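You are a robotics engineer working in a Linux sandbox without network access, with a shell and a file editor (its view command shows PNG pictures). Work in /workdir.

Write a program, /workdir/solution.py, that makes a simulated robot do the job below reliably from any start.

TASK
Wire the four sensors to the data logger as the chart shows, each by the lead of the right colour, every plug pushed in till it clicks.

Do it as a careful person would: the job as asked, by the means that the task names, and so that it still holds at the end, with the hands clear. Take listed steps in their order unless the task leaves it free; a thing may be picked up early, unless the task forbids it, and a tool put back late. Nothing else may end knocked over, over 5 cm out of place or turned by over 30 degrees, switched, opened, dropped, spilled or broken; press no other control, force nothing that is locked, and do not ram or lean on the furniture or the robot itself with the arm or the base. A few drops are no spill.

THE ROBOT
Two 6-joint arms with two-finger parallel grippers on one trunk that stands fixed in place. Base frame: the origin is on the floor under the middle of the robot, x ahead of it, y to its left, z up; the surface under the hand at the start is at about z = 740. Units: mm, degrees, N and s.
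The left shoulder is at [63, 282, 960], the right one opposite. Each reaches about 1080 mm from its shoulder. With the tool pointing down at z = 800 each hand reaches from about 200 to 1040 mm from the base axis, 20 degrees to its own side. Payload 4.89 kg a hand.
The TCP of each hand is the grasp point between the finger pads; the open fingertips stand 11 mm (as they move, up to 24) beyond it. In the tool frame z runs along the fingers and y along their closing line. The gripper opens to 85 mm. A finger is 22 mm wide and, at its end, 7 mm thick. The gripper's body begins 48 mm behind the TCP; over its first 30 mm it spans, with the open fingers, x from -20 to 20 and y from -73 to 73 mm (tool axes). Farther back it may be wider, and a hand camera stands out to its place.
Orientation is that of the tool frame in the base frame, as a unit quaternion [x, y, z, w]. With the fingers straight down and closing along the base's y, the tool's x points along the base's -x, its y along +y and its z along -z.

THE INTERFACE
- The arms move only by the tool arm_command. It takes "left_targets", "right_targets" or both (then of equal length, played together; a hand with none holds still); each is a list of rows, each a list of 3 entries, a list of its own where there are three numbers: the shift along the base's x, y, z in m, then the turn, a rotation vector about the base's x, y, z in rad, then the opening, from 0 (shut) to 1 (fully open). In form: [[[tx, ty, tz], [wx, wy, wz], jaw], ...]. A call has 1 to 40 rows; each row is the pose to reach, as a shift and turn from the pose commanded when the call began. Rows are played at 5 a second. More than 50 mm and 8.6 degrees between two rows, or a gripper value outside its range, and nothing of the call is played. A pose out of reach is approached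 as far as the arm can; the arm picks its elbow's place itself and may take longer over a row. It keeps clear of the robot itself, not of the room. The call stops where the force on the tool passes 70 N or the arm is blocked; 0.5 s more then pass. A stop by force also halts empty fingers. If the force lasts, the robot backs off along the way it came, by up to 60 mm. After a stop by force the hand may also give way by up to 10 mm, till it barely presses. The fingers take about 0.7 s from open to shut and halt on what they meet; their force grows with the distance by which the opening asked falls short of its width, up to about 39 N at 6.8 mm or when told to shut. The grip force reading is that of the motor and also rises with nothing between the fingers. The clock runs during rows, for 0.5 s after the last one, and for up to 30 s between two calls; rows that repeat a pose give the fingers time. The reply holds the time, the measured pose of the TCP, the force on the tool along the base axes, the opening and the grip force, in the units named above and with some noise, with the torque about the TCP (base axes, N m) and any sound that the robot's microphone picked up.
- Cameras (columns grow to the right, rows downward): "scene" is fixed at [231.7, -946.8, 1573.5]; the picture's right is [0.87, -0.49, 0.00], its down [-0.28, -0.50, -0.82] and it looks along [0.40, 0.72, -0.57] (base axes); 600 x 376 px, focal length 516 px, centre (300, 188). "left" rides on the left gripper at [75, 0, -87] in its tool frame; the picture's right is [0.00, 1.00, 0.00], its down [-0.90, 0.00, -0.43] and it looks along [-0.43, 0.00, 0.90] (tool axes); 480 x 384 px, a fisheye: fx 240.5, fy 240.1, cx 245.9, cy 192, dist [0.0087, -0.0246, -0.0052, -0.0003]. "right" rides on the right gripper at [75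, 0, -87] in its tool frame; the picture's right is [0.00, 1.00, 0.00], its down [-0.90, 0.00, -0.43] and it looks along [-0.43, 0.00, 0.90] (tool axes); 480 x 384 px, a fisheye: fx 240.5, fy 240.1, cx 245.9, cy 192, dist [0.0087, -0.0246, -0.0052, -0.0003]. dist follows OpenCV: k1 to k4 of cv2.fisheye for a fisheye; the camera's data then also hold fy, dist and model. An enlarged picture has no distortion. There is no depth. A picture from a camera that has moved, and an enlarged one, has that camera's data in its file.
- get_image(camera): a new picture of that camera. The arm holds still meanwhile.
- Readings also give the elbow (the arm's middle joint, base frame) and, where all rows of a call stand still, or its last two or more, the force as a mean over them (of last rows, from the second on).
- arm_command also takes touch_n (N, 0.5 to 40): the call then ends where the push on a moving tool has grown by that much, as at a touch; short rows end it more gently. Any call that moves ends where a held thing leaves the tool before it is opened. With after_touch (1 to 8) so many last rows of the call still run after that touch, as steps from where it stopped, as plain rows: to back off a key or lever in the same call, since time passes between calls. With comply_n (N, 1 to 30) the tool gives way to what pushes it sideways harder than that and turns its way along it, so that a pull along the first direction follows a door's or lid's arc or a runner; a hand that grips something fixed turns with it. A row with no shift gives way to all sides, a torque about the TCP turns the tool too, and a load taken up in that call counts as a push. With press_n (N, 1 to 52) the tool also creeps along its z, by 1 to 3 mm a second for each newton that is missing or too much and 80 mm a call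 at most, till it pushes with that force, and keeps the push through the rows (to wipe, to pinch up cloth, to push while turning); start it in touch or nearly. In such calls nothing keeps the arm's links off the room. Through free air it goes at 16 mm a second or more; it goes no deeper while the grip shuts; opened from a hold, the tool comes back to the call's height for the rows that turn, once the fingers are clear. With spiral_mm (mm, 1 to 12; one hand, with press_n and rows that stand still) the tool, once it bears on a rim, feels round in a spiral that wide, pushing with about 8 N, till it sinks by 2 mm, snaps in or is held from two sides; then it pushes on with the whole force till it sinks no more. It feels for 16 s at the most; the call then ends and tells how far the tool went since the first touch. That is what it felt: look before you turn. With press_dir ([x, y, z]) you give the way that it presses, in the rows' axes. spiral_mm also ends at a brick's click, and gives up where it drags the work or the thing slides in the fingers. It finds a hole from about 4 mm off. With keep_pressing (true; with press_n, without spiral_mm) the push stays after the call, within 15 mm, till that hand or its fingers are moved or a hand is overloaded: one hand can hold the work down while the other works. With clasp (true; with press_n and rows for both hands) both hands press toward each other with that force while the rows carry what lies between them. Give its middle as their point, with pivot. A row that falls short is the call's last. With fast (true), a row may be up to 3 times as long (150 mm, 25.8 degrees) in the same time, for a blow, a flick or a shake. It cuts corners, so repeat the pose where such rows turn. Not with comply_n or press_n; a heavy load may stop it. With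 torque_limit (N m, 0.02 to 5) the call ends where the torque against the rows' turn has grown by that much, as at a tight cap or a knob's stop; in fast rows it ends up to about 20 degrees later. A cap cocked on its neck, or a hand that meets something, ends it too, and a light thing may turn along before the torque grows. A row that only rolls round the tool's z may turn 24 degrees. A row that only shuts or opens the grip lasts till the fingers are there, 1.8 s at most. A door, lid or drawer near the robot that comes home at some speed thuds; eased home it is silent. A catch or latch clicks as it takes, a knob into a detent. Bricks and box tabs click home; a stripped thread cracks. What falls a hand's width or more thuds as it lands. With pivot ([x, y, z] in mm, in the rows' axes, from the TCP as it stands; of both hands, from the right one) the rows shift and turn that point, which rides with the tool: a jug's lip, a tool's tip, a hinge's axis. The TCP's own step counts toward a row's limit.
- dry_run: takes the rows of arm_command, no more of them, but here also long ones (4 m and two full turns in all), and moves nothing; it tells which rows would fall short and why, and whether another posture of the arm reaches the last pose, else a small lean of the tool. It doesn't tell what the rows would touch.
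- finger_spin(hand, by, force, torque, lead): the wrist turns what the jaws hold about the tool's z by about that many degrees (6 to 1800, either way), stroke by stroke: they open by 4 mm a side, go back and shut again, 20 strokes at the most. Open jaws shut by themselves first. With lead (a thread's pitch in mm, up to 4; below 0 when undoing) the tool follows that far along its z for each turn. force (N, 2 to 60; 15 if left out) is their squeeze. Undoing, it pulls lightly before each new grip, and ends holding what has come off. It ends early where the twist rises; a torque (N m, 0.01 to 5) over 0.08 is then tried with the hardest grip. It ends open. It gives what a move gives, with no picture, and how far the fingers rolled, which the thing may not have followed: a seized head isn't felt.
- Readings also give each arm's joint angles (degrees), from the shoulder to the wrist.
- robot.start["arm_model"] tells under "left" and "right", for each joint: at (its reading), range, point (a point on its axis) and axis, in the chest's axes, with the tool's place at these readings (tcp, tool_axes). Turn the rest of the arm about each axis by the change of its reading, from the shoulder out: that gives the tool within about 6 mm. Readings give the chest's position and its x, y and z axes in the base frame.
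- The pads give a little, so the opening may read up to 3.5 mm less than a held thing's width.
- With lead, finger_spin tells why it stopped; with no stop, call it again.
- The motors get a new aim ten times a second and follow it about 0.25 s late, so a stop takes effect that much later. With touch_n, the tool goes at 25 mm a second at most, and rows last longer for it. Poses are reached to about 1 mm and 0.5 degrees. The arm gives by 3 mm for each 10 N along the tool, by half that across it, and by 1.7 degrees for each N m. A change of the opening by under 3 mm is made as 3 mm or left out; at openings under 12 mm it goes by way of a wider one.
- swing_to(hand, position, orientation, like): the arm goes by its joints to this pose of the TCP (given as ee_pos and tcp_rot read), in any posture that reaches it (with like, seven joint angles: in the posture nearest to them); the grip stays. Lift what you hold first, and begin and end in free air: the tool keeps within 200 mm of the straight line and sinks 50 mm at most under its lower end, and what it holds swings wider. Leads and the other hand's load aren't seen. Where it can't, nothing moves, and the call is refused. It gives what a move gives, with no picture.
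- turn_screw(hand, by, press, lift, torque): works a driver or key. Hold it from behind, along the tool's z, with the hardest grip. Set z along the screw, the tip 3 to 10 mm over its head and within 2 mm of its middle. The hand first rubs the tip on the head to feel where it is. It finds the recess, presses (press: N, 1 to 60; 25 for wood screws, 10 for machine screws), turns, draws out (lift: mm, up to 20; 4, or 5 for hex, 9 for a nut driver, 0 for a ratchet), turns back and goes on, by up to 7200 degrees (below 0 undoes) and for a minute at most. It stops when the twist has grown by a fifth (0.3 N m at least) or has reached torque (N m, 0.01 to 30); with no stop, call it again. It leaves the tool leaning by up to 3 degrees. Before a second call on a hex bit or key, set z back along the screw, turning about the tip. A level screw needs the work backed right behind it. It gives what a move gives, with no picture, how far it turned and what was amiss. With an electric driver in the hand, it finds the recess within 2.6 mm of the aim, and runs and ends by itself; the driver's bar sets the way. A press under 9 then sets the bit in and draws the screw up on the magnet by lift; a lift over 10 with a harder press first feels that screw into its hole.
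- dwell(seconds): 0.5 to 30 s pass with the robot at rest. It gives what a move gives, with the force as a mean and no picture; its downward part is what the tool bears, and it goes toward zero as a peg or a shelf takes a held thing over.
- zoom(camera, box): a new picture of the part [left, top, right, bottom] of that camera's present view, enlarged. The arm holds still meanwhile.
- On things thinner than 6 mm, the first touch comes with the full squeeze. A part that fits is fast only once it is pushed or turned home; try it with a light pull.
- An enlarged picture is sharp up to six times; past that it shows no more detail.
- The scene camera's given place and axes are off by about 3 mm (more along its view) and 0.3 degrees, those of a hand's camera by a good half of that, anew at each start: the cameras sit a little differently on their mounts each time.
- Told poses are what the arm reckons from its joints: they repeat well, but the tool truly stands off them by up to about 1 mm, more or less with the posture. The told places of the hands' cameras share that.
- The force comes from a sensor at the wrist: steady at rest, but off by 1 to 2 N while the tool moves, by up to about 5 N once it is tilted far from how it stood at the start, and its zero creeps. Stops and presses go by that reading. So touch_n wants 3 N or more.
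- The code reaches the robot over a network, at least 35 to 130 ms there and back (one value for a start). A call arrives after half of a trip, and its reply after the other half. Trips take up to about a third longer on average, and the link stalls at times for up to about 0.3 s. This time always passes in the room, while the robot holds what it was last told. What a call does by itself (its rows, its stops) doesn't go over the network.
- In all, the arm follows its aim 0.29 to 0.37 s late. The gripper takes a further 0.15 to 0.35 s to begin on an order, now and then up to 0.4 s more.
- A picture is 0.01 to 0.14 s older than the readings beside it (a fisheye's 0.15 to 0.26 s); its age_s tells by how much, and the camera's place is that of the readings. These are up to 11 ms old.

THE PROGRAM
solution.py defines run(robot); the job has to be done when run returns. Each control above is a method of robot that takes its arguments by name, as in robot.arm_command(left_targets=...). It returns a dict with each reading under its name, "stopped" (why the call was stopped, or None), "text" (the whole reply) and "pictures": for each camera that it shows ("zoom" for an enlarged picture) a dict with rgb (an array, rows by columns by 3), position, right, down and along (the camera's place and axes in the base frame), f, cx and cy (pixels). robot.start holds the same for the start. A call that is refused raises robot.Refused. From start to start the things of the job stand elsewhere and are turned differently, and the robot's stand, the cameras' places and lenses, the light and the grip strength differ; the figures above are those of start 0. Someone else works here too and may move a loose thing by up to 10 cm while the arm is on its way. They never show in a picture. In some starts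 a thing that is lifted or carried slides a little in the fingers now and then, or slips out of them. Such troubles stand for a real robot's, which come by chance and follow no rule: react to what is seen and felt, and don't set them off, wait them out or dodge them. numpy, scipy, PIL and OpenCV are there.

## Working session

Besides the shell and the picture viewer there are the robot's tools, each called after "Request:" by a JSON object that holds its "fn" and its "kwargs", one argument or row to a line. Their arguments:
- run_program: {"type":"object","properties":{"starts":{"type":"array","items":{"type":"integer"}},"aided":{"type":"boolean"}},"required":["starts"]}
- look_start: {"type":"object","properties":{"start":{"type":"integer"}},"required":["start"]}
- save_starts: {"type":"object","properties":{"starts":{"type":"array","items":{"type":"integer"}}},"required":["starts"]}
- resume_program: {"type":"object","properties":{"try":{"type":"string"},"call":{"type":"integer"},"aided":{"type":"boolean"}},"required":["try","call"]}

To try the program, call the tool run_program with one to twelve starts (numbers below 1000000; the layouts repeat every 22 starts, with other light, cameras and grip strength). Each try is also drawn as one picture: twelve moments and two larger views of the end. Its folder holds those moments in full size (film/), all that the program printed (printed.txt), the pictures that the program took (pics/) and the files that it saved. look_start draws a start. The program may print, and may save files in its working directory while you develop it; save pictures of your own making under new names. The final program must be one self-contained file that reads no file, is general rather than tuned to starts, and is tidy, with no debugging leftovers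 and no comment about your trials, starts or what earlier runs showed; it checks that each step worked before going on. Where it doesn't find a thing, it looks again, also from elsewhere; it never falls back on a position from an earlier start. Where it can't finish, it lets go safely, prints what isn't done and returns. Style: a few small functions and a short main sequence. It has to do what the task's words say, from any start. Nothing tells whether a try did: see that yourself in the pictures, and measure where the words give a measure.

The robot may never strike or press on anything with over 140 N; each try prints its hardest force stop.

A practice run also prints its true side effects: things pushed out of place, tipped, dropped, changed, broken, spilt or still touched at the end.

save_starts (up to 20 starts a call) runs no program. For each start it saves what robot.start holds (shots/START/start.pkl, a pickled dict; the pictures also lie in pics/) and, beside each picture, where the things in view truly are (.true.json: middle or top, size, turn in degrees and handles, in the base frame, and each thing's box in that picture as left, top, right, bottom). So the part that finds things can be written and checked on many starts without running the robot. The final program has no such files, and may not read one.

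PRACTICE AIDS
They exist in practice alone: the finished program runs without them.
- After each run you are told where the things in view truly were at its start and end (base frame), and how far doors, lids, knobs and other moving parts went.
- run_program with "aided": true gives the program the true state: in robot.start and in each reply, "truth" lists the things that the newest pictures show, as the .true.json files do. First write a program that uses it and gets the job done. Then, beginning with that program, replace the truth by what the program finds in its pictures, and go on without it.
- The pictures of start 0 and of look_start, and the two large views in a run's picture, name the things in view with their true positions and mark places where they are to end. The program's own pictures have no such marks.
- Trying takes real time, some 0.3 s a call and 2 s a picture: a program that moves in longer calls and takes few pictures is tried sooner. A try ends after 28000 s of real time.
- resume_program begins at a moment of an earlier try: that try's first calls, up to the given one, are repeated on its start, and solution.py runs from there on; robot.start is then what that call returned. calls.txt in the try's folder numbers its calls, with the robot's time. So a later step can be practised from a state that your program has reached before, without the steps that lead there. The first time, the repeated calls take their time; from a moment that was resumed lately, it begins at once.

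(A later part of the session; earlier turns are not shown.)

View /workdir/v/a.png

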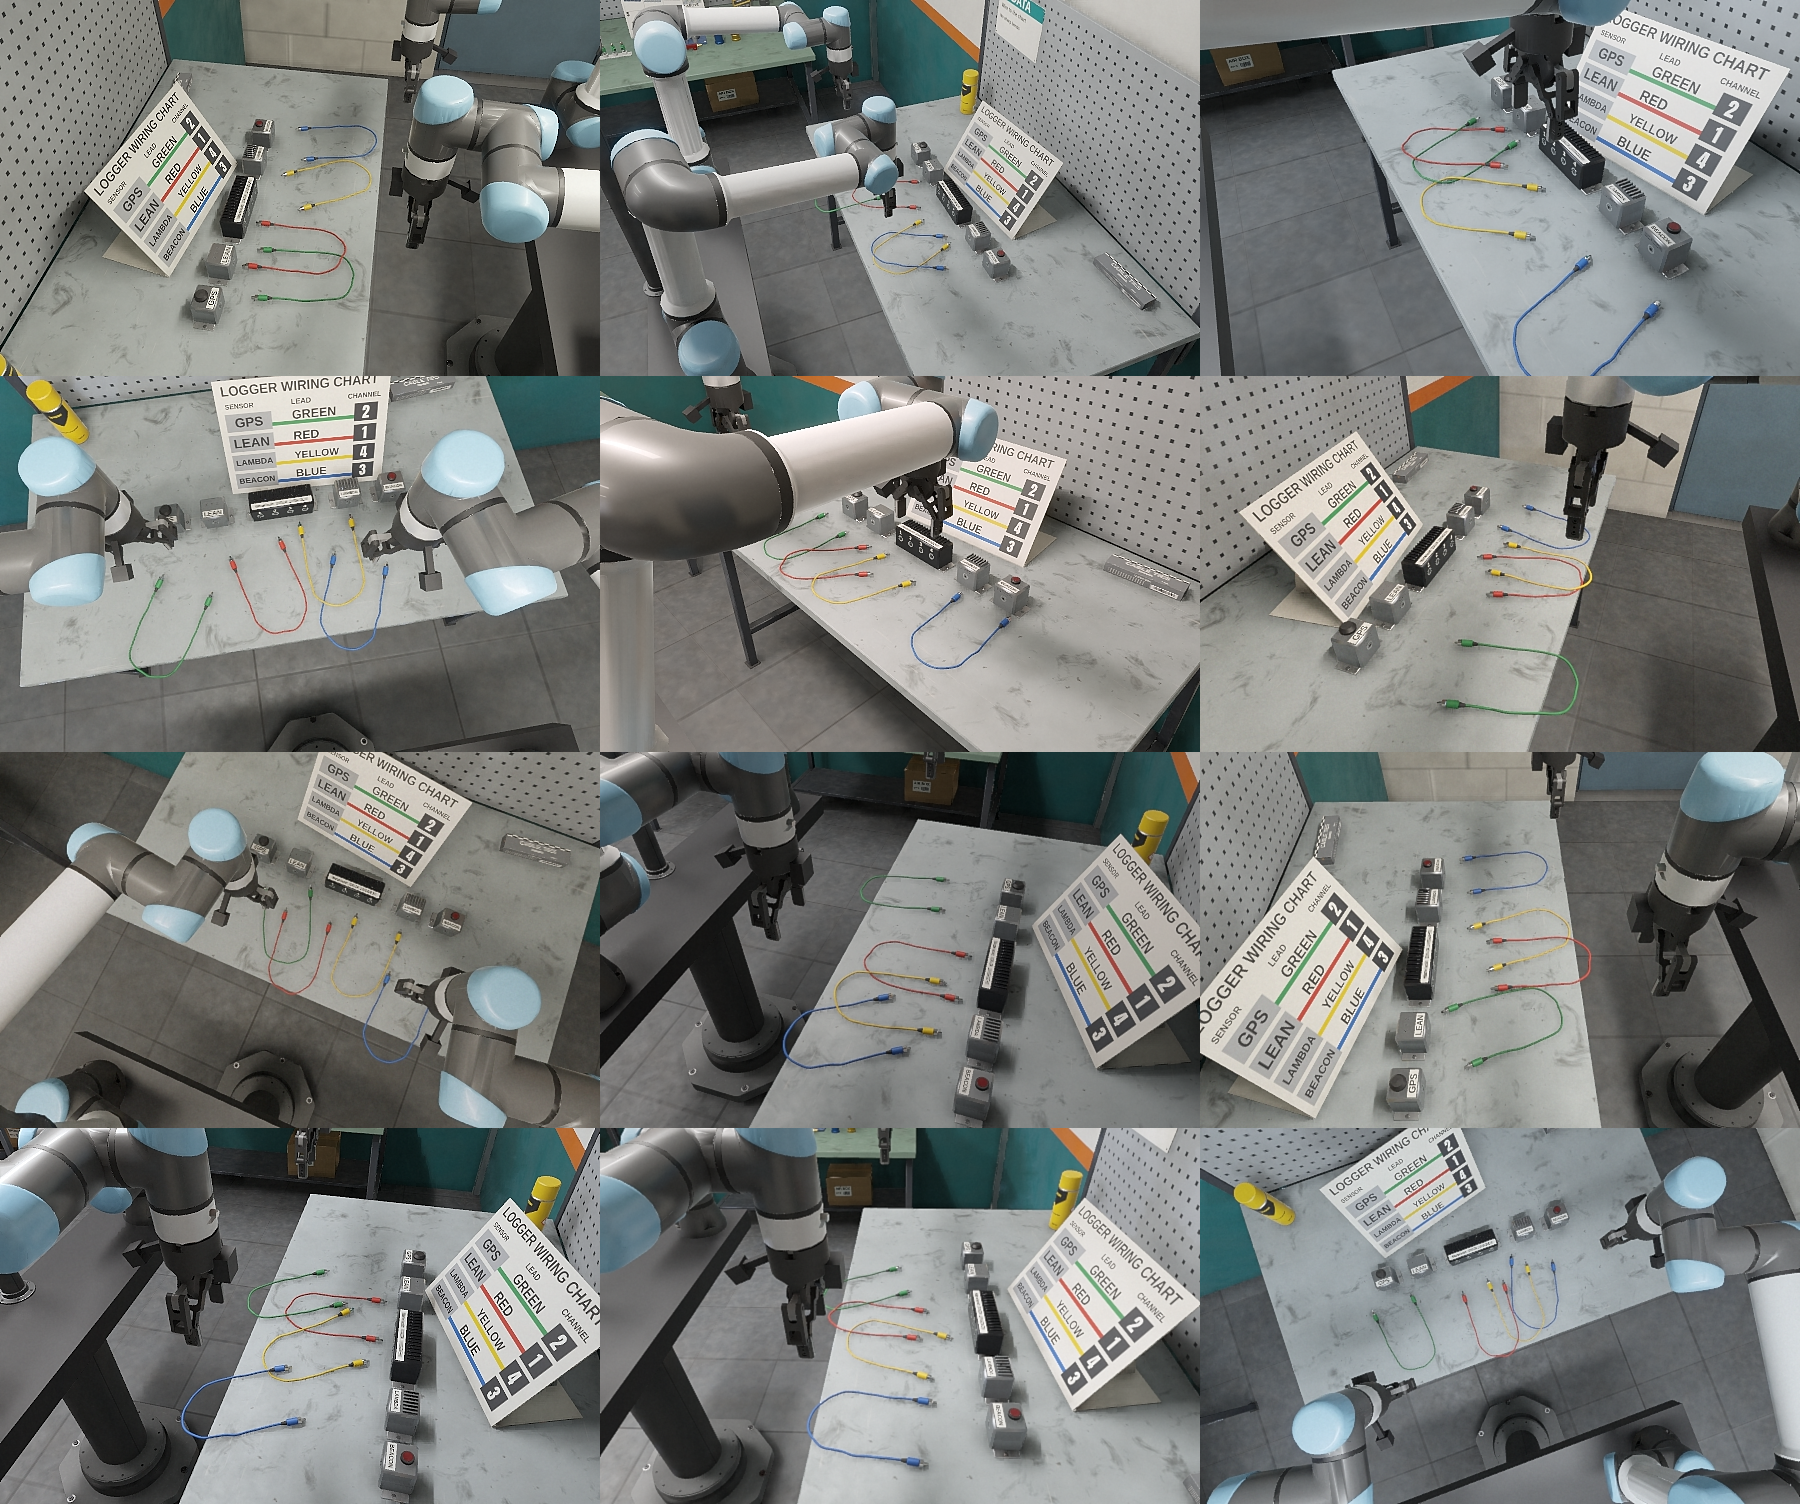

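View /workdir/v/b.png

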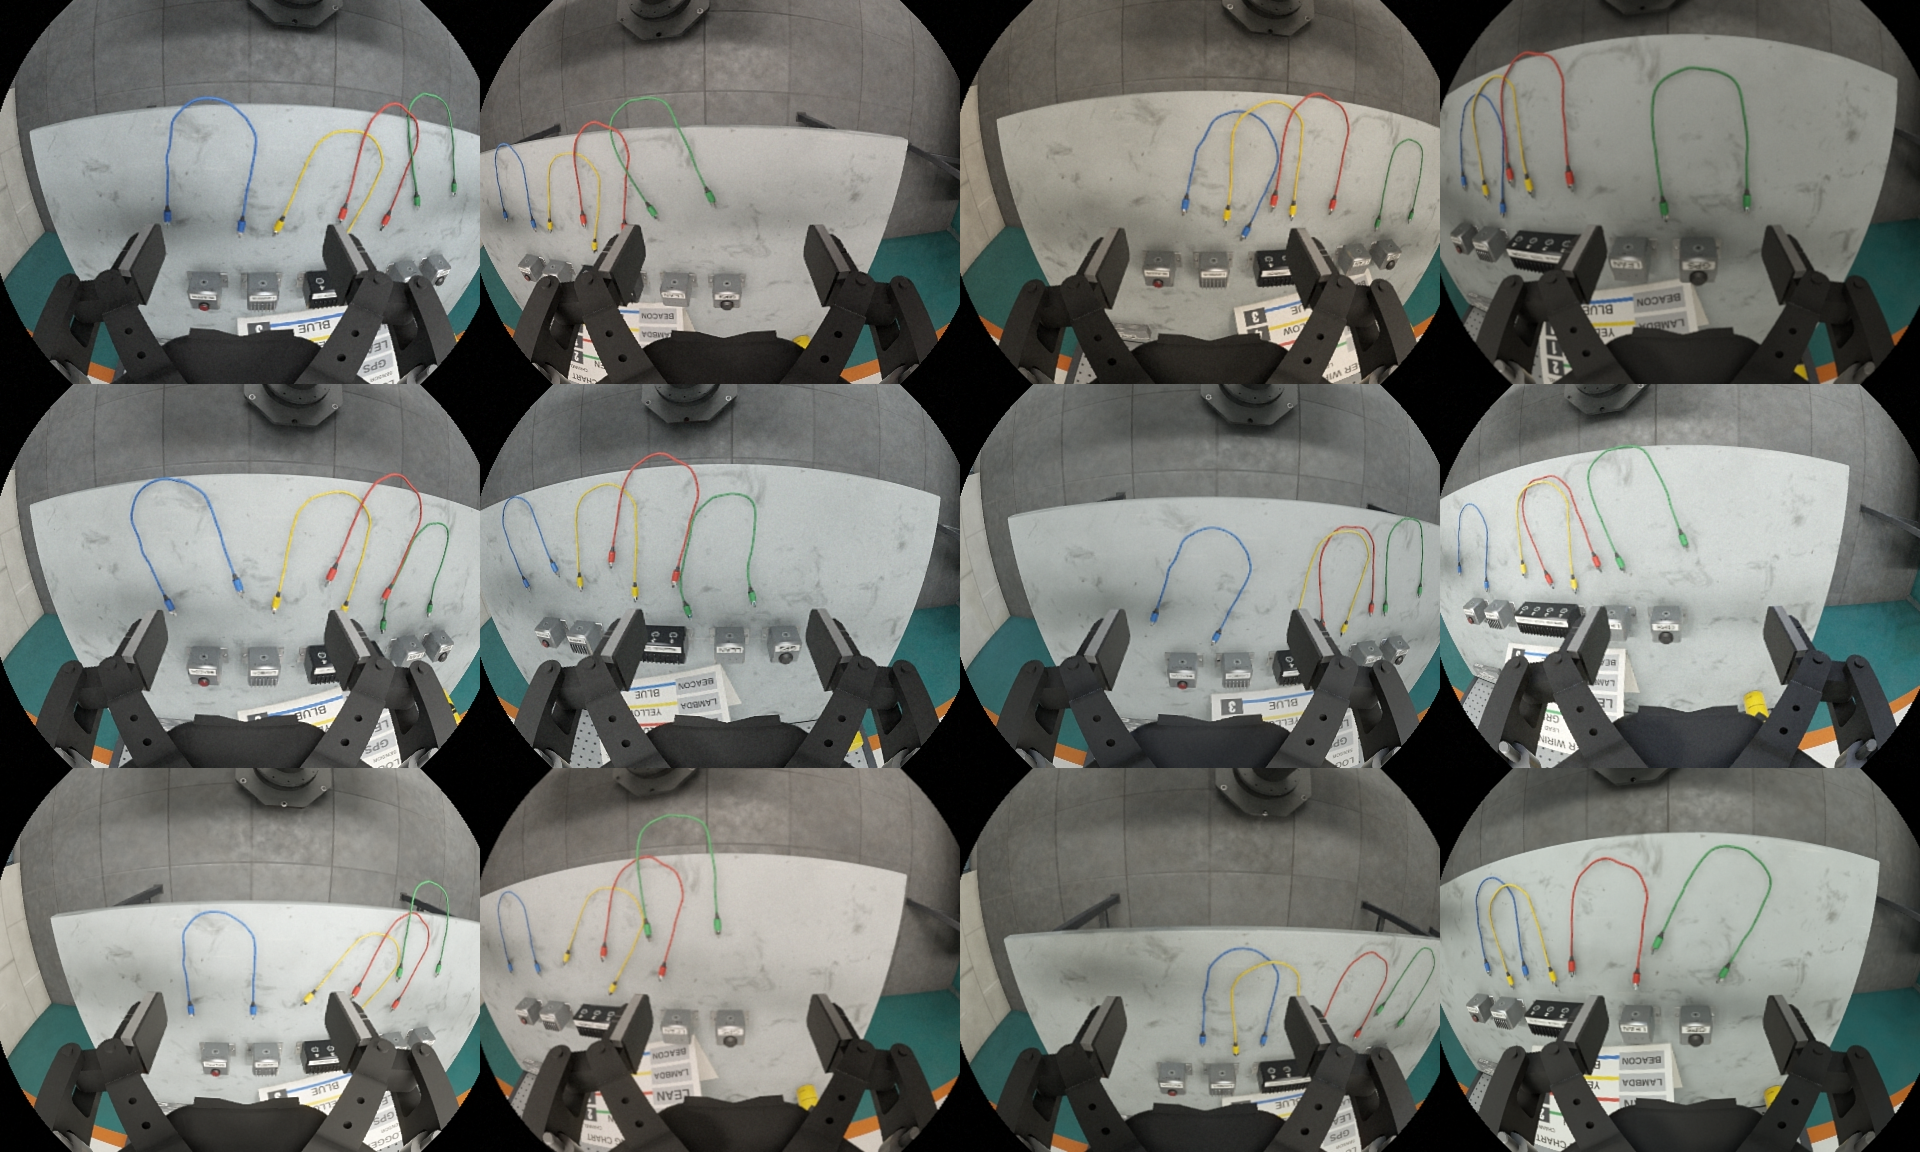

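```bash
cd /workdir; mkdir -p dev; cat > dev/base.py <<'E'
import numpy as np, cv2, pickle
from scipy.spatial.transform import Rotation as Rot

def tool(yaw=0., pitch=0.):
    """fingers down; yaw about z (deg); pitch>0 leans the fingers forward"""
    return Rot.from_euler('z', yaw, degrees=True) * Rot.from_euler('y', -pitch, degrees=True) * Rot.from_quat([0,1,0,0])

class Arm:
    def __init__(s, robot, side):
        s.r, s.side = robot, side
        s.read(robot.start); s.p, s.R = s.mp.copy(), s.mR; s.jaw = min(1., robot.start[side+'_opening']/85)
    def read(s, rep):
        s.mp = np.array(rep[s.side+'_ee_pos'], float); s.mR = Rot.from_quat(rep[s.side+'_tcp_rot'])
        s.F = np.array(rep[s.side+'_force']); s.open = rep[s.side+'_opening']; s.rep = rep
    def go(s, p=None, R=None, jaw=None, step=40., hold=0, **kw):
        p = s.p if p is None else np.array(p, float); R = s.R if R is None else R
        jaw = s.jaw if jaw is None else jaw
        d = p - s.p; w = (R * s.R.inv()).as_rotvec()
        n = int(max(1, np.ceil(np.linalg.norm(d)/step), np.ceil(np.degrees(np.linalg.norm(w))/8)))
        rows = [[(d*k/n/1000).tolist(), (w*k/n).tolist(), jaw] for k in range(1, n+1)]
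        rows += [rows[-1]]*hold
        rep = s.r.arm_command(**{s.side+'_targets': rows}, **kw)
        s.read(rep); s.jaw = jaw
        if rep['stopped']: s.p, s.R = s.mp.copy(), s.mR
        else: s.p, s.R = p, R
        return rep
    def show(s, tag=''):
        print(tag, 't', s.rep['t'], 'cmd', s.p.round(1), 'meas', s.mp, 'dR', np.degrees((s.mR*s.R.inv()).as_rotvec()).round(2), 'F', s.F, 'open', s.open, 'stop', s.rep['stopped'])
E
cat > dev/e1.py <<'E'
def run(robot):
    a = Arm(robot, 'right'); l = Arm(robot,'left')
    rep = a.go([740,-60,900], tool(0,20)); a.show(); print(rep['text']); print(rep.keys(), list(rep['pictures']))
    r = robot.get_image(camera='right'); print(r['text'])
    r = robot.zoom(camera='right', box=[120,100,360,292]); print(r['text']); print({k:(v if k!='rgb' else v.shape) for k,v in r['pictures']['zoom'].items()})
    a.go([800,-60,830], tool(0,30)); a.show()
    robot.get_image(camera='right')
    r=robot.zoom(camera='right', box=[160,160,320,288]);  print({k:(v if k!='rgb' else v.shape) for k,v in r['pictures']['zoom'].items()})
    a.go([800,-200,830], tool(0,30)); a.show()
    robot.get_image(camera='right')
    robot.zoom(camera='right', box=[160,160,320,288])
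    a.go([780,-223,800], tool(0,0)); a.show()
    robot.get_image(camera='right')
    robot.zoom(camera='right', box=[186,140,306,236])
    a.go([780,-154,800], tool(0,0)); a.show()
    robot.get_image(camera='right')
    robot.zoom(camera='right', box=[186,140,306,236])
    a.go([700,-154,900], tool(0,0)); a.show()
E
cat dev/base.py dev/e1.py > solution.py
```

```text
(no output)
```

Request:
{"fn": "run_program", "kwargs": {
  "starts": [0],
  "aided": true
}}

```text
start 0: the program ran to its end; ended at 11 s after 16 calls; force stops 0; side effects: none; picture: runs/004_start0/film.png
truly, at the start (base frame, mm): green lead middle [574.0, 156.0, 742.0]; green plug middle [684.0, 269.0, 747.0], turned -67.0 degrees; green plug middle [717.0, 149.0, 747.0], turned -63.0 degrees; red lead middle [617.0, 45.0, 745.0]; red plug middle [761.0, 75.0, 747.0], turned -101.0 degrees; red plug middle [743.0, -31.0, 747.0], turned -98.0 degrees; yellow lead middle [664.0, -41.0, 743.0]; yellow plug middle [817.0, -23.0, 747.0], turned -111.0 degrees; yellow plug middle [767.0, -154.0, 747.0], turned -110.0 degrees; blue lead middle [623.0, -273.0, 743.0]; blue plug middle [768.0, -223.0, 747.0], turned -98.0 degrees; blue plug middle [748.0, -362.0, 747.0], turned -98.0 degrees
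truly, at the end (base frame, mm): green lead middle [574.0, 156.0, 742.0]; green plug middle [684.0, 269.0, 747.0], turned -67.0 degrees; green plug middle [717.0, 149.0, 747.0], turned -63.0 degrees; red lead middle [617.0, 45.0, 745.0]; red plug middle [761.0, 75.0, 747.0], turned -101.0 degrees; red plug middle [743.0, -31.0, 747.0], turned -98.0 degrees; yellow lead middle [664.0, -41.0, 743.0]; yellow plug middle [817.0, -23.0, 747.0], turned -111.0 degrees; yellow plug middle [767.0, -154.0, 747.0], turned -110.0 degrees; blue lead middle [623.0, -273.0, 743.0]; blue plug middle [768.0, -223.0, 747.0], turned -98.0 degrees; blue plug middle [748.0, -362.0, 747.0], turned -98.0 degrees
 t 2.9 cmd [740. -60. 900.] meas [740.4 -61.1 899.8] dR [ 0.13  0.08 -0.09] F [ 1.  -1.9 -0.7] open 85.2 stop None
t: 2.9
left_ee_pos: [550.8, 296.6, 1070.2]
left_tcp_rot: [0.0, 1.0, 0.0, -0.001]
left_force: [0.5, 0.4, -0.2]
left_ft_torque: [-0.06, 0.07, 0.0]
left_opening: 85.2
left_gripper_force: 0.1
left_joint angles: [-1.2, 0.5, 0.0, 100.2, 100.5, 90.0, -1.2]
left_elbow: [64.0, 413.0, 1384.8]
right_ee_pos: [740.4, -61.1, 899.8]
right_tcp_rot: [0.001, 0.985, 0.001, 0.173]
right_force: [1.0, -1.9, -0.7]
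right_ft_torque: [0.25, 0.12, 0.06]
right_opening: 85.2
right_gripper_force: 0.0
right_joint angles: [19.8, 36.9, 0.0, 84.6, 140.4, 96.5, 18.9]
right_elbow: [297.8, -327.0, 1300.0]
right joints allow a turn about the tool's z of: [150.0, -190.0]
chest position: [-0.1, -0.1, 960.0]
chest axes: [[1.0, 0.0, 0.0], [0.0, 1.0, 0.0], [0.0, 0.0, 1.0]]
dict_keys(['stopped', 'text', 't', 'left_ee_pos', 'left_tcp_rot', 'left_force', 'left_ft_torque', 'left_opening', 'left_gripper_force', 'left_joint angles', 'left_elbow', 'right_ee_pos', 'right_tcp_rot', 'right_force', 'right_ft_torque', 'right_opening', 'right_gripper_force', 'right_joint angles', 'right_elbow', "right joints allow a turn about the tool's z of", 'chest position', 'chest axes', 'truth', 'pictures']) []
taken
1.71 times; it has an f, cx and cy of its own
{'position': array([639.7, -61.6, 954.9]), 'right': array([0.0017, 1.    , 0.0027]), 'down': array([ 0.7012, -0.0031,  0.713 ]), 'along': array([ 7.130e-01,  7.000e-04, -7.012e-01]), 'f': 410.2, 'cx': 254.2, 'cy': 230.7, 'age_s': 0.17, 'rgb': (480, 480, 3)}
 t 4.4 cmd [800. -60. 830.] meas [800.  -60.6 829.8] dR [-0.19  0.2  -0.17] F [ 0.6 -2.3 -1. ] open 85.2 stop None
{'position': array([691.3, -60.6, 866.6]), 'right': array([ 0.003 ,  1.    , -0.0034]), 'down': array([0.5676, 0.0011, 0.8233]), 'along': array([ 0.8233, -0.0045, -0.5676]), 'f': 654.9, 'cx': 259.0, 'cy': 140.7, 'age_s': 0.184, 'rgb': (480, 480, 3)}
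 t 7.0 cmd [ 800. -200.  830.] meas [ 800.4 -199.5  829.7] dR [ 0.   -0.13  0.  ] F [ 1.4 -2.  -0.6] open 85.2 stop None
 t 8.6 cmd [ 780. -223.  800.] meas [ 779.8 -222.7  800.3] dR [0.11 0.   0.  ] F [ 0.9 -0.5 -0.8] open 85.2 stop None
 t 9.8 cmd [ 780. -154.  800.] meas [ 779.6 -154.2  799.7] dR [ 0.    0.   -0.11] F [-0.1 -0.8 -0.3] open 85.2 stop None
 t 11.4 cmd [ 700. -154.  900.] meas [ 699.7 -153.9  899.6] dR [ 0.11 -0.11 -0.11] F [ 0.7 -0.1 -0.7] open 85.2 stop None
```

```bash
cd /workdir; ls runs/004_start0 runs/004_start0/pics; cat runs/004_start0/calls.txt; cat > dev/mont.py <<'E'
import sys,cv2,numpy as np
def mont(files,out,cols=4,size=480,label=True):
    T=[]
    for f in files:
        im=cv2.imread(f) if isinstance(f,str) else f
        s=size/max(im.shape[:2]); im=cv2.resize(im,None,fx=s,fy=s,interpolation=cv2.INTER_AREA if s<1 else cv2.INTER_CUBIC)
        t=np.zeros((size,size,3),np.uint8); t[:im.shape[0],:im.shape[1]]=im[:size,:size]
        if isinstance(f,str) and label: cv2.putText(t,'/'.join(f.split('/')[-3::2]),(3,14),0,.45,(255,0,255),1)
        T.append(t)
    while len(T)%cols: T.append(np.zeros_like(T[0]))
    cv2.imwrite(out,np.vstack([np.hstack(T[i:i+cols]) for i in range(0,len(T),cols)]))
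if __name__=='__main__':
    mont(sys.argv[3:],'/workdir/v/a.png',int(sys.argv[1]),int(sys.argv[2]))
E
python3 dev/mont.py 4 480 $(ls runs/004_start0/pics/*.png | grep -v 000_)
```

```text
runs/004_start0:
calls.txt
film
film.png
pics
printed.txt
solution.py

runs/004_start0/pics:
000_left.json
000_left.png
000_right.json
000_right.png
000_scene.json
000_scene.png
002_right.json
002_right.png
003_zoom.json
003_zoom.png
005_right.json
005_right.png
006_zoom.json
006_zoom.png
009_right.json
009_right.png
010_zoom.json
010_zoom.png
012_right.json
012_right.png
013_zoom.json
013_zoom.png
015_right.json
015_right.png
016_zoom.json
016_zoom.png
1 2.9 s arm_command
2 3.0 s get_image
3 3.1 s zoom
4 4.4 s arm_command
5 4.4 s get_image
6 4.5 s zoom
7 7.0 s arm_command
8 7.0 s get_image
9 7.1 s zoom
10 8.6 s arm_command
11 8.7 s get_image
12 8.8 s zoom
13 9.8 s arm_command
14 9.9 s get_image
15 10.0 s zoom
16 11.4 s arm_command
```

View /workdir/v/a.png

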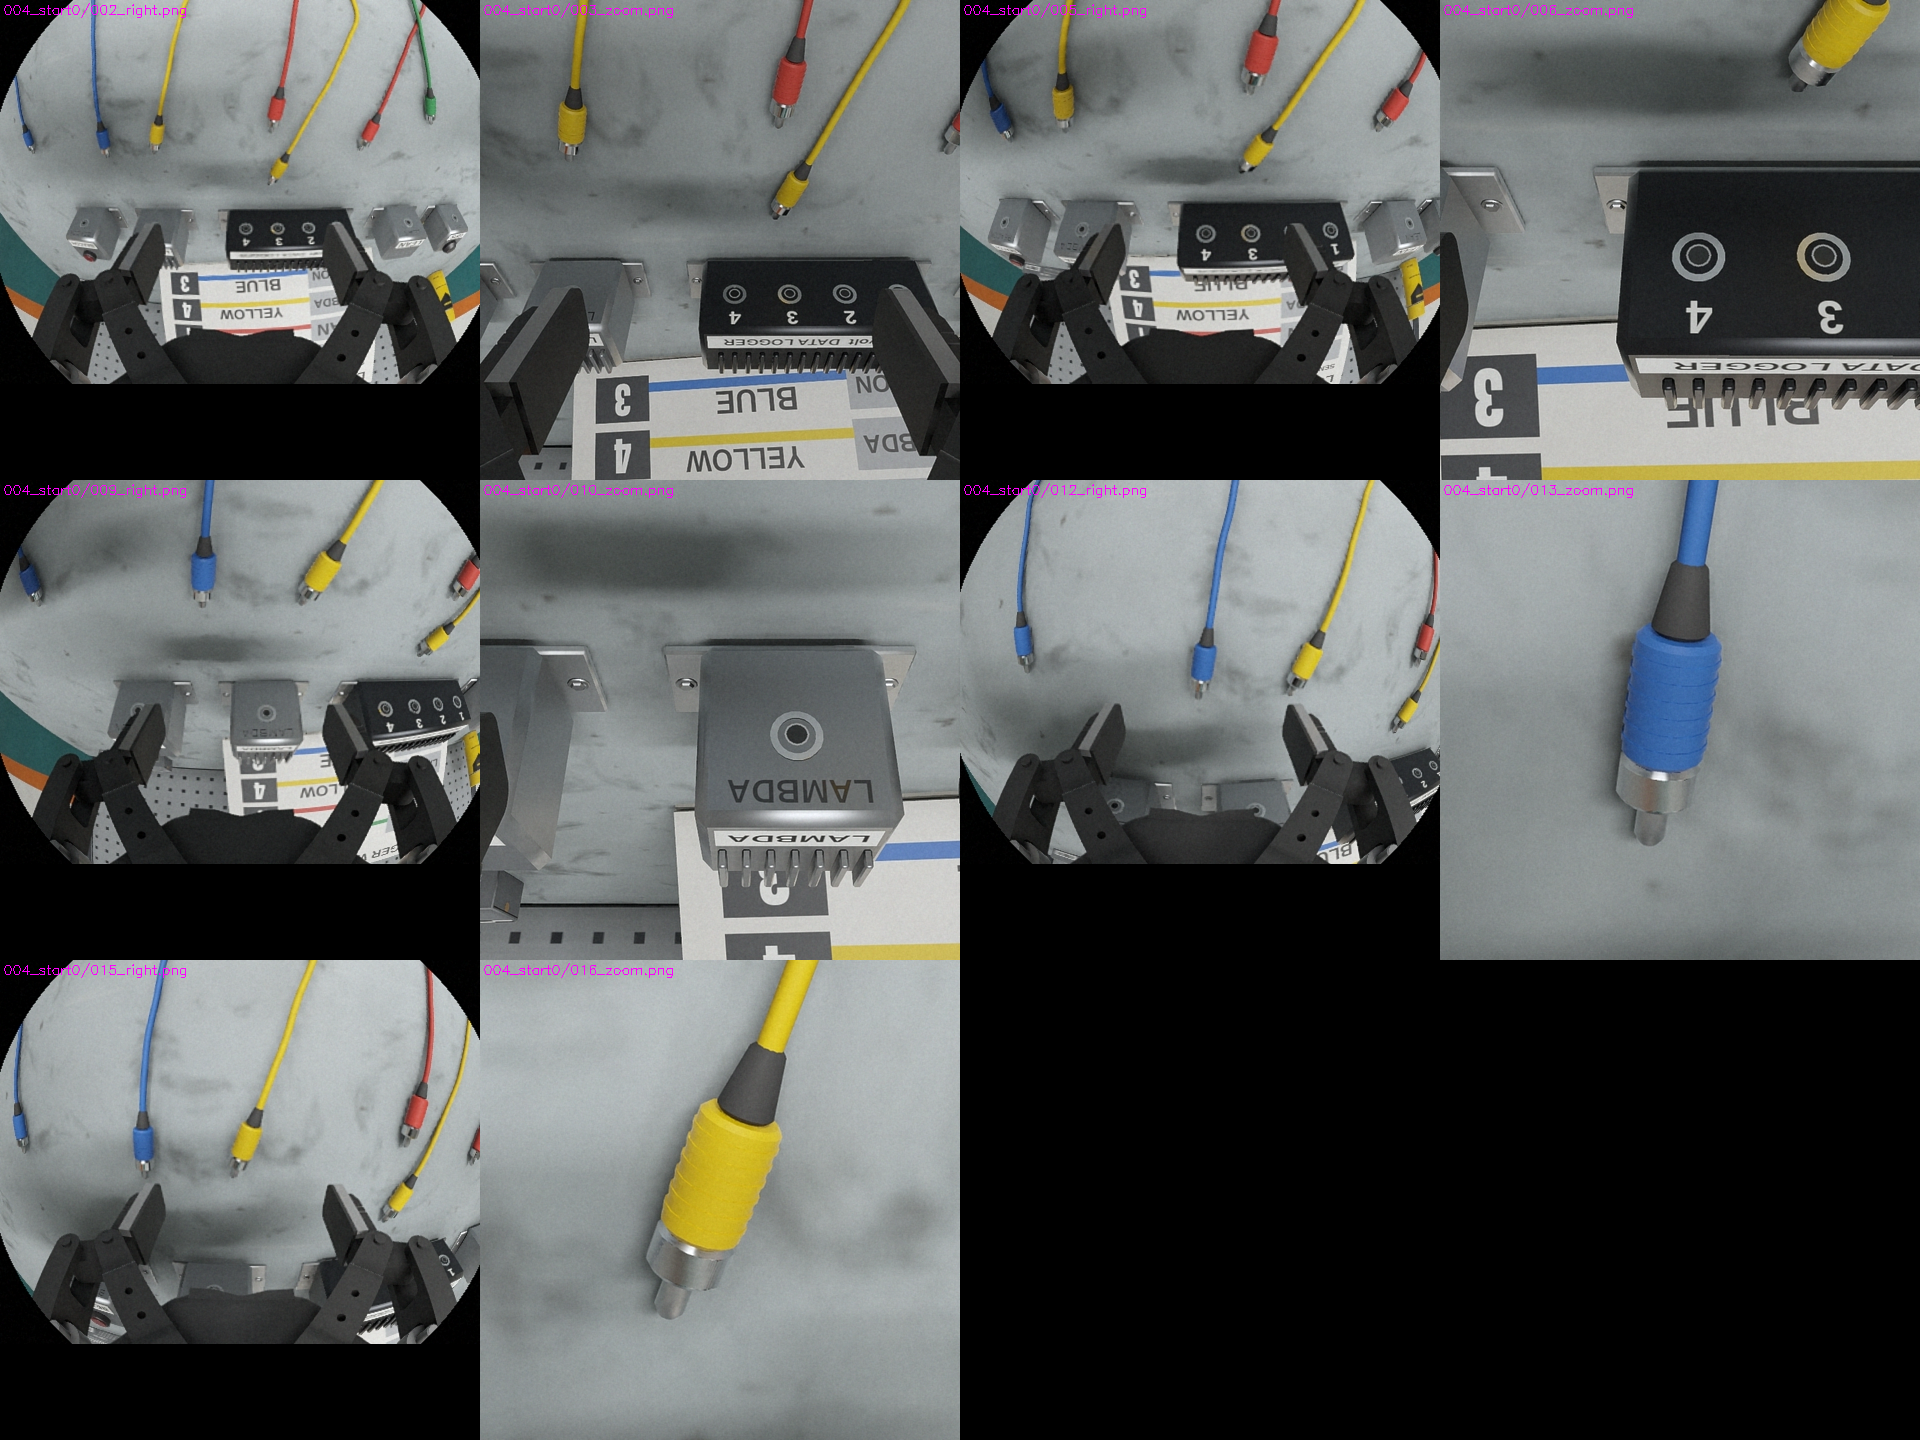

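```bash
cd /workdir; cat > dev/cam.py <<'E'
import json,cv2,numpy as np
def load(f):
    d=json.load(open(f.replace('.png','.json')))
    for k in ('position','right','down','along','dist'):
        if k in d: d[k]=np.array(d[k],float)
    d['rgb']=cv2.imread(f)[...,::-1].copy(); return d
def ray(p,u,v):
    x=(u-p['cx'])/p['f']; y=(v-p['cy'])/p.get('fy',p['f'])
    if p.get('model')=='fisheye':
        td=np.hypot(x,y); t=td; k=p['dist']
        for _ in range(10): t=td/(1+k[0]*t**2+k[1]*t**4+k[2]*t**6+k[3]*t**8)
        s=np.tan(t)/td; x*=s;y*=s
    r=p['right']*x+p['down']*y+p['along']; return r/np.linalg.norm(r)
def tri(obs):
    A=np.zeros((3,3));b=np.zeros(3)
    for p,u,v in obs:
        r=ray(p,u,v);M=np.eye(3)-np.outer(r,r);A+=M;b+=M@p['position']
    return np.linalg.solve(A,b)
def onz(p,u,v,z):
    r=ray(p,u,v); return p['position']+r*(z-p['position'][2])/r[2]
def onx(p,u,v,x):
    r=ray(p,u,v); return p['position']+r*(x-p['position'][0])/r[0]
E
python3 - <<'E'
import sys; sys.path.insert(0,'dev')
from cam import *
np.set_printoptions(precision=1,suppress=True)
D='runs/004_start0/pics/'
a,b,c,e,f,g=[load(D+n+'.png') for n in('003_zoom','006_zoom','010_zoom','013_zoom','009_right','012_right')]
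s4=tri([(a,254.5,293.5),(b,258.5,255.5),(f,386,228)]); s3=tri([(a,309,293.5),(b,383.5,256),(f,414.5,226)]); print(s4,s3)
sl=tri([(c,316,254),(g,296,330)]);print(sl)
x=s4[0]
for uv in [(258,232),(258,280),(232,256),(285,256),(248,256),(269,256),(258,170),(258,343),(183,256),(258,300),(258,333)]: print(uv,onx(b,*uv,x))
for uv in [(316,175),(316,330),(220,254),(412,254),(306,254),(326,254)]: print(uv,onx(c,*uv,sl[0]))
for uv in [(209,366),(194,325),(226,325),(176,305),(254,305),(183,270),(271,270),(197,165),(283,165),(229,85),(270,85),(240,40),(275,40)]: print(uv,onz(e,*uv,747))
im=cv2.imread(D+'013_zoom.png'); cv2.imwrite('v/a.png',np.hstack([cv2.resize(im[60:390,140:320],None,fx=3,fy=3,interpolation=cv2.INTER_CUBIC),cv2.resize(cv2.imread(D+'006_zoom.png')[200:310,210:320],None,fx=9,fy=9,interpolation=cv2.INTER_CUBIC)]))
E
```

```text
[883.2 -61.4 778.7] [883.4 -21.9 778.8]
[ 881.  -181.6  779.8]
(258, 232) [883.2 -61.8 770.3]
(258, 280) [883.2 -61.8 786.8]
(232, 256) [883.2 -70.1 778.8]
(285, 256) [883.2 -53.2 778.7]
(248, 256) [883.2 -65.  778.8]
(269, 256) [883.2 -58.3 778.8]
(258, 170) [883.2 -62.  746.6]
(258, 343) [883.2 -61.7 806.4]
(183, 256) [883.2 -85.6 778.8]
(258, 300) [883.2 -61.7 793.3]
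(258, 333) [883.2 -61.7 803.4]
(316, 175) [ 881.  -180.3  750.7]
(316, 330) [ 881.  -182.9  803.9]
(220, 254) [ 881.  -211.8  779.8]
(412, 254) [ 881.  -151.5  779.8]
(306, 254) [ 881.  -184.8  779.8]
(326, 254) [ 881.  -178.5  779.8]
(209, 366) [ 792.2 -228.1  747. ]
(194, 325) [ 783.9 -230.6  747. ]
(226, 325) [ 783.9 -225.   747. ]
(176, 305) [ 780.  -233.5  747. ]
(254, 305) [ 780.  -220.3  747. ]
(183, 270) [ 773.3 -232.2  747. ]
(271, 270) [ 773.3 -217.5  747. ]
(197, 165) [ 754.7 -229.5  747. ]
(283, 165) [ 754.7 -215.8  747. ]
(229, 85) [ 741.8 -224.3  747. ]
(270, 85) [ 741.8 -218.1  747. ]
(240, 40) [ 735.  -222.6  747. ]
(275, 40) [ 735.  -217.4  747. ]
```

View /workdir/v/a.png

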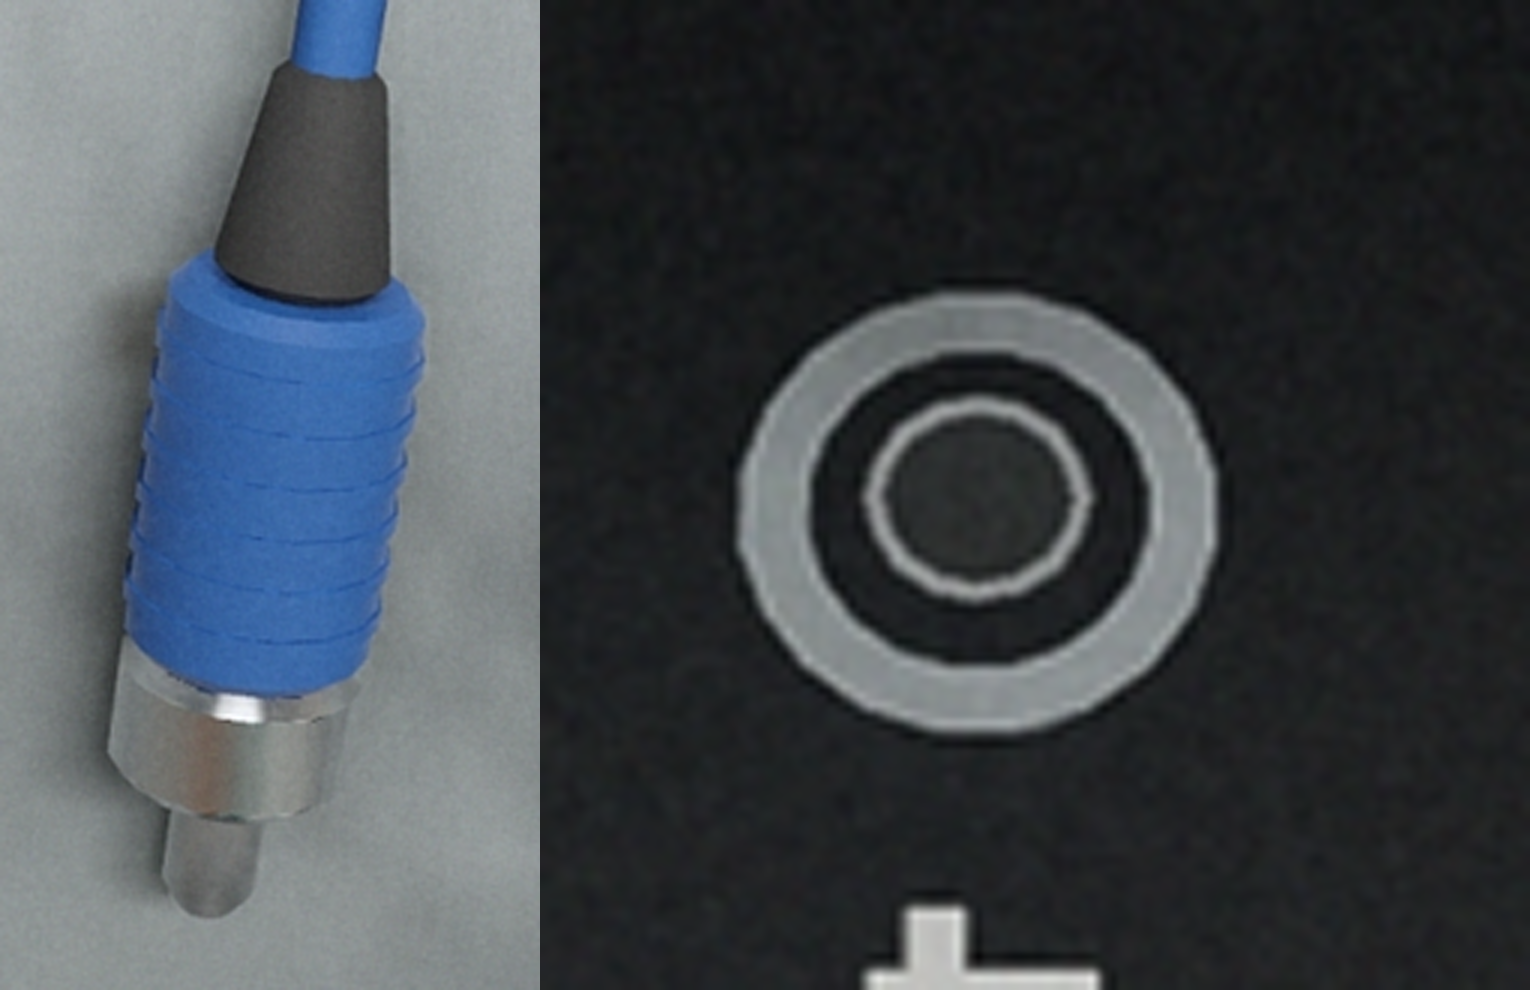

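```bash
cd /workdir; cat > dev/e2.py <<'E'
def run(robot):
    a = Arm(robot, 'right')
    yaw=-20; u=np.array([np.cos(np.radians(yaw)),np.sin(np.radians(yaw)),0])
    g=np.array([767,-154,0])-3*u
    a.go(g+[0,0,800], tool(yaw,0), jaw=30/85); a.show()
    robot.get_image(camera='right')
    a.go(g+[0,0,772]); a.show()
    robot.zoom(camera='right', box=[186,180,306,300])
    a.go(g+[0,0,755], step=2, touch_n=4); a.show(); print(a.rep['text'])
    a.go(hold=2); a.show()
    a.go(a.p+[0,0,2],hold=2); a.show()
    a.go(jaw=0, hold=2); a.show(); print(a.rep['text'])
    zg=a.p[2]
    robot.zoom(camera='right', box=[186,180,306,300])
    a.go(a.p+[0,0,32]); a.show()
    robot.get_image(camera='right')
    robot.zoom(camera='right', box=[186,180,306,300])
    a.go([830,-181.6,zg+32.5],tool(0,0),hold=2); a.show()
    robot.get_image(camera='right')
    robot.zoom(camera='right', box=[186,200,306,320])
    a.go([847,-181.6,zg+32.5],hold=2); a.show()
    robot.zoom(camera='right', box=[206,220,286,300])
    for k in range(20):
        a.go(a.p+[1.5,0,0],hold=2); a.show(); 
        print([l for l in a.rep['text'].split('\n') if not l.startswith(('left','right','chest','t:'))], a.rep['right_ft_torque'])
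        if k%4==3: robot.zoom(camera='right', box=[206,220,286,300])
        if a.F[0]<-35 or a.F[0]>35: break
    robot.zoom(camera='right', box=[206,220,286,300])
    a.go(a.p+[-3,0,0],hold=2); a.show()
    a.go(jaw=28/85,hold=2); a.show()
    robot.zoom(camera='right', box=[186,200,306,320])
    a.go(a.p+[-20,0,50]); a.show()
    robot.zoom(camera='right', box=[186,160,306,280])
E
cat dev/base.py dev/e2.py > solution.py
```

```text
(no output)
```

Request:
{"fn": "run_program", "kwargs": {
  "starts": [0],
  "aided": true
}}

```text
start 0: the program ran to its end; ended at 45 s after 48 calls; force stops 0; side effects: none; picture: runs/005_start0/film.png
truly, at the start (base frame, mm): green lead middle [574.0, 156.0, 742.0]; green plug middle [684.0, 269.0, 747.0], turned -67.0 degrees; green plug middle [717.0, 149.0, 747.0], turned -63.0 degrees; red lead middle [617.0, 45.0, 745.0]; red plug middle [761.0, 75.0, 747.0], turned -101.0 degrees; red plug middle [743.0, -31.0, 747.0], turned -98.0 degrees; yellow lead middle [664.0, -41.0, 743.0]; yellow plug middle [817.0, -23.0, 747.0], turned -111.0 degrees; yellow plug middle [767.0, -154.0, 747.0], turned -110.0 degrees; blue lead middle [623.0, -273.0, 743.0]; blue plug middle [768.0, -223.0, 747.0], turned -98.0 degrees; blue plug middle [748.0, -362.0, 747.0], turned -98.0 degrees
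truly, at the end (base frame, mm): green lead middle [574.0, 156.0, 742.0]; green plug middle [684.0, 269.0, 747.0], turned -67.0 degrees; green plug middle [717.0, 149.0, 747.0], turned -63.0 degrees; red lead middle [618.0, 38.0, 745.0]; red plug middle [762.0, 75.0, 747.0], turned -101.0 degrees; red plug middle [743.0, -34.0, 747.0], turned -89.0 degrees; yellow lead middle [714.0, -83.0, 751.0]; yellow plug middle [817.0, -23.0, 747.0], turned -111.0 degrees; yellow plug middle [869.0, -180.0, 780.0], turned -90.0 degrees; blue lead middle [623.0, -273.0, 743.0]; blue plug middle [768.0, -223.0, 747.0], turned -98.0 degrees; blue plug middle [748.0, -362.0, 747.0], turned -98.0 degrees; wiring chart middle [1132.0, -15.0, 873.0], turned -82.0 degrees
one
[] [0.07, 0.06, 0.0]
 t 23.0 cmd [ 857.5 -181.6  798.2] meas [ 856.6 -180.7  798.6] dR [ 0.11  0.   -0.11] F [-2.7  2.7 -0.4] open 13.6 stop None
[] [0.08, 0.14, 0.08]
 t 24.3 cmd [ 859.  -181.6  798.2] meas [ 857.9 -180.6  798.7] dR [ 0.    0.   -0.11] F [-3.7  2.7  2.1] open 13.6 stop None
[] [0.06, 0.14, 0.07]
 t 25.7 cmd [ 860.5 -181.6  798.2] meas [ 858.7 -180.5  798.5] dR [ 0.    0.11 -0.11] F [-6.2  2.   2.7] open 13.6 stop None
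[] [0.12, 0.15, 0.07]
 t 27.0 cmd [ 862.  -181.6  798.2] meas [ 860.1 -180.5  798.7] dR [ 0.    0.11 -0.11] F [-7.9  1.2  2.4] open 13.6 stop None
[] [0.05, 0.17, 0.05]
 t 28.2 cmd [ 863.5 -181.6  798.2] meas [ 860.7 -180.4  798.8] dR [ 0.    0.11 -0.11] F [-8.2  1.9  2.6] open 13.6 stop None
[] [0.05, 0.15, 0.06]
 t 29.5 cmd [ 865.  -181.6  798.2] meas [ 861.1 -180.3  798.8] dR [-0.11  0.34 -0.23] F [-11.9   1.1   2.8] open 13.6 stop None
[] [-0.02, 0.25, 0.02]
 t 30.9 cmd [ 866.5 -181.6  798.2] meas [ 864.3 -180.6  798.9] dR [ 0.    0.23 -0.11] F [-7.8  2.2  1.8] open 13.6 stop None
['heard: snap'] [0.03, 0.09, 0.05]
 t 32.1 cmd [ 868.  -181.6  798.2] meas [ 865.5 -180.4  798.8] dR [ 0.    0.23 -0.11] F [-9.3  1.3  3.4] open 13.6 stop None
[] [0.02, 0.08, 0.04]
 t 33.4 cmd [ 869.5 -181.6  798.2] meas [ 865.6 -180.4  798.8] dR [-0.11  0.34 -0.11] F [-13.2   0.9   4.7] open 13.6 stop None
[] [0.0, 0.11, 0.03]
 t 34.7 cmd [ 871.  -181.6  798.2] meas [ 865.7 -180.4  798.9] dR [ 0.    0.46 -0.11] F [-16.    1.6   5.1] open 13.6 stop None
[] [-0.01, 0.14, 0.05]
 t 36.1 cmd [ 872.5 -181.6  798.2] meas [ 865.8 -180.4  799. ] dR [-0.11  0.92 -0.11] F [-24.1   0.9   6.3] open 13.6 stop None
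[] [-0.03, 0.27, 0.02]
 t 37.4 cmd [ 874.  -181.6  798.2] meas [ 865.9 -180.3  799. ] dR [-0.11  1.15 -0.23] F [-28.7  -0.2   6.9] open 13.6 stop None
[] [-0.06, 0.31, 0.0]
 t 38.6 cmd [ 875.5 -181.6  798.2] meas [ 866.  -180.3  798.9] dR [-0.11  1.15 -0.11] F [-30.3   0.4   7.3] open 13.6 stop None
[] [-0.03, 0.36, 0.01]
 t 39.9 cmd [ 877.  -181.6  798.2] meas [ 866.1 -180.4  798.8] dR [-0.23  1.49 -0.23] F [-34.3  -0.7   7.2] open 13.6 stop None
[] [-0.04, 0.43, -0.01]
 t 41.3 cmd [ 874.  -181.6  798.2] meas [ 866.  -180.4  798.7] dR [-0.11  1.15 -0.23] F [-28.3  -0.4   6.5] open 13.6 stop None
 t 44.1 cmd [ 874.  -181.6  798.2] meas [ 865.9 -180.4  798.7] dR [-0.11  1.15 -0.23] F [-0.4  0.   0.1] open 27.6 stop None
 t 45.2 cmd [ 854.  -181.6  848.2] meas [ 854.2 -181.9  847.6] dR [-0.23  0.   -0.23] F [ 0.8 -0.5 -0.7] open 27.6 stop None
```

```bash
cd /workdir; python3 dev/mont.py 4 480 $(ls runs/005_start0/pics/*.png | grep -v 000_)
```

```text
(no output)
```

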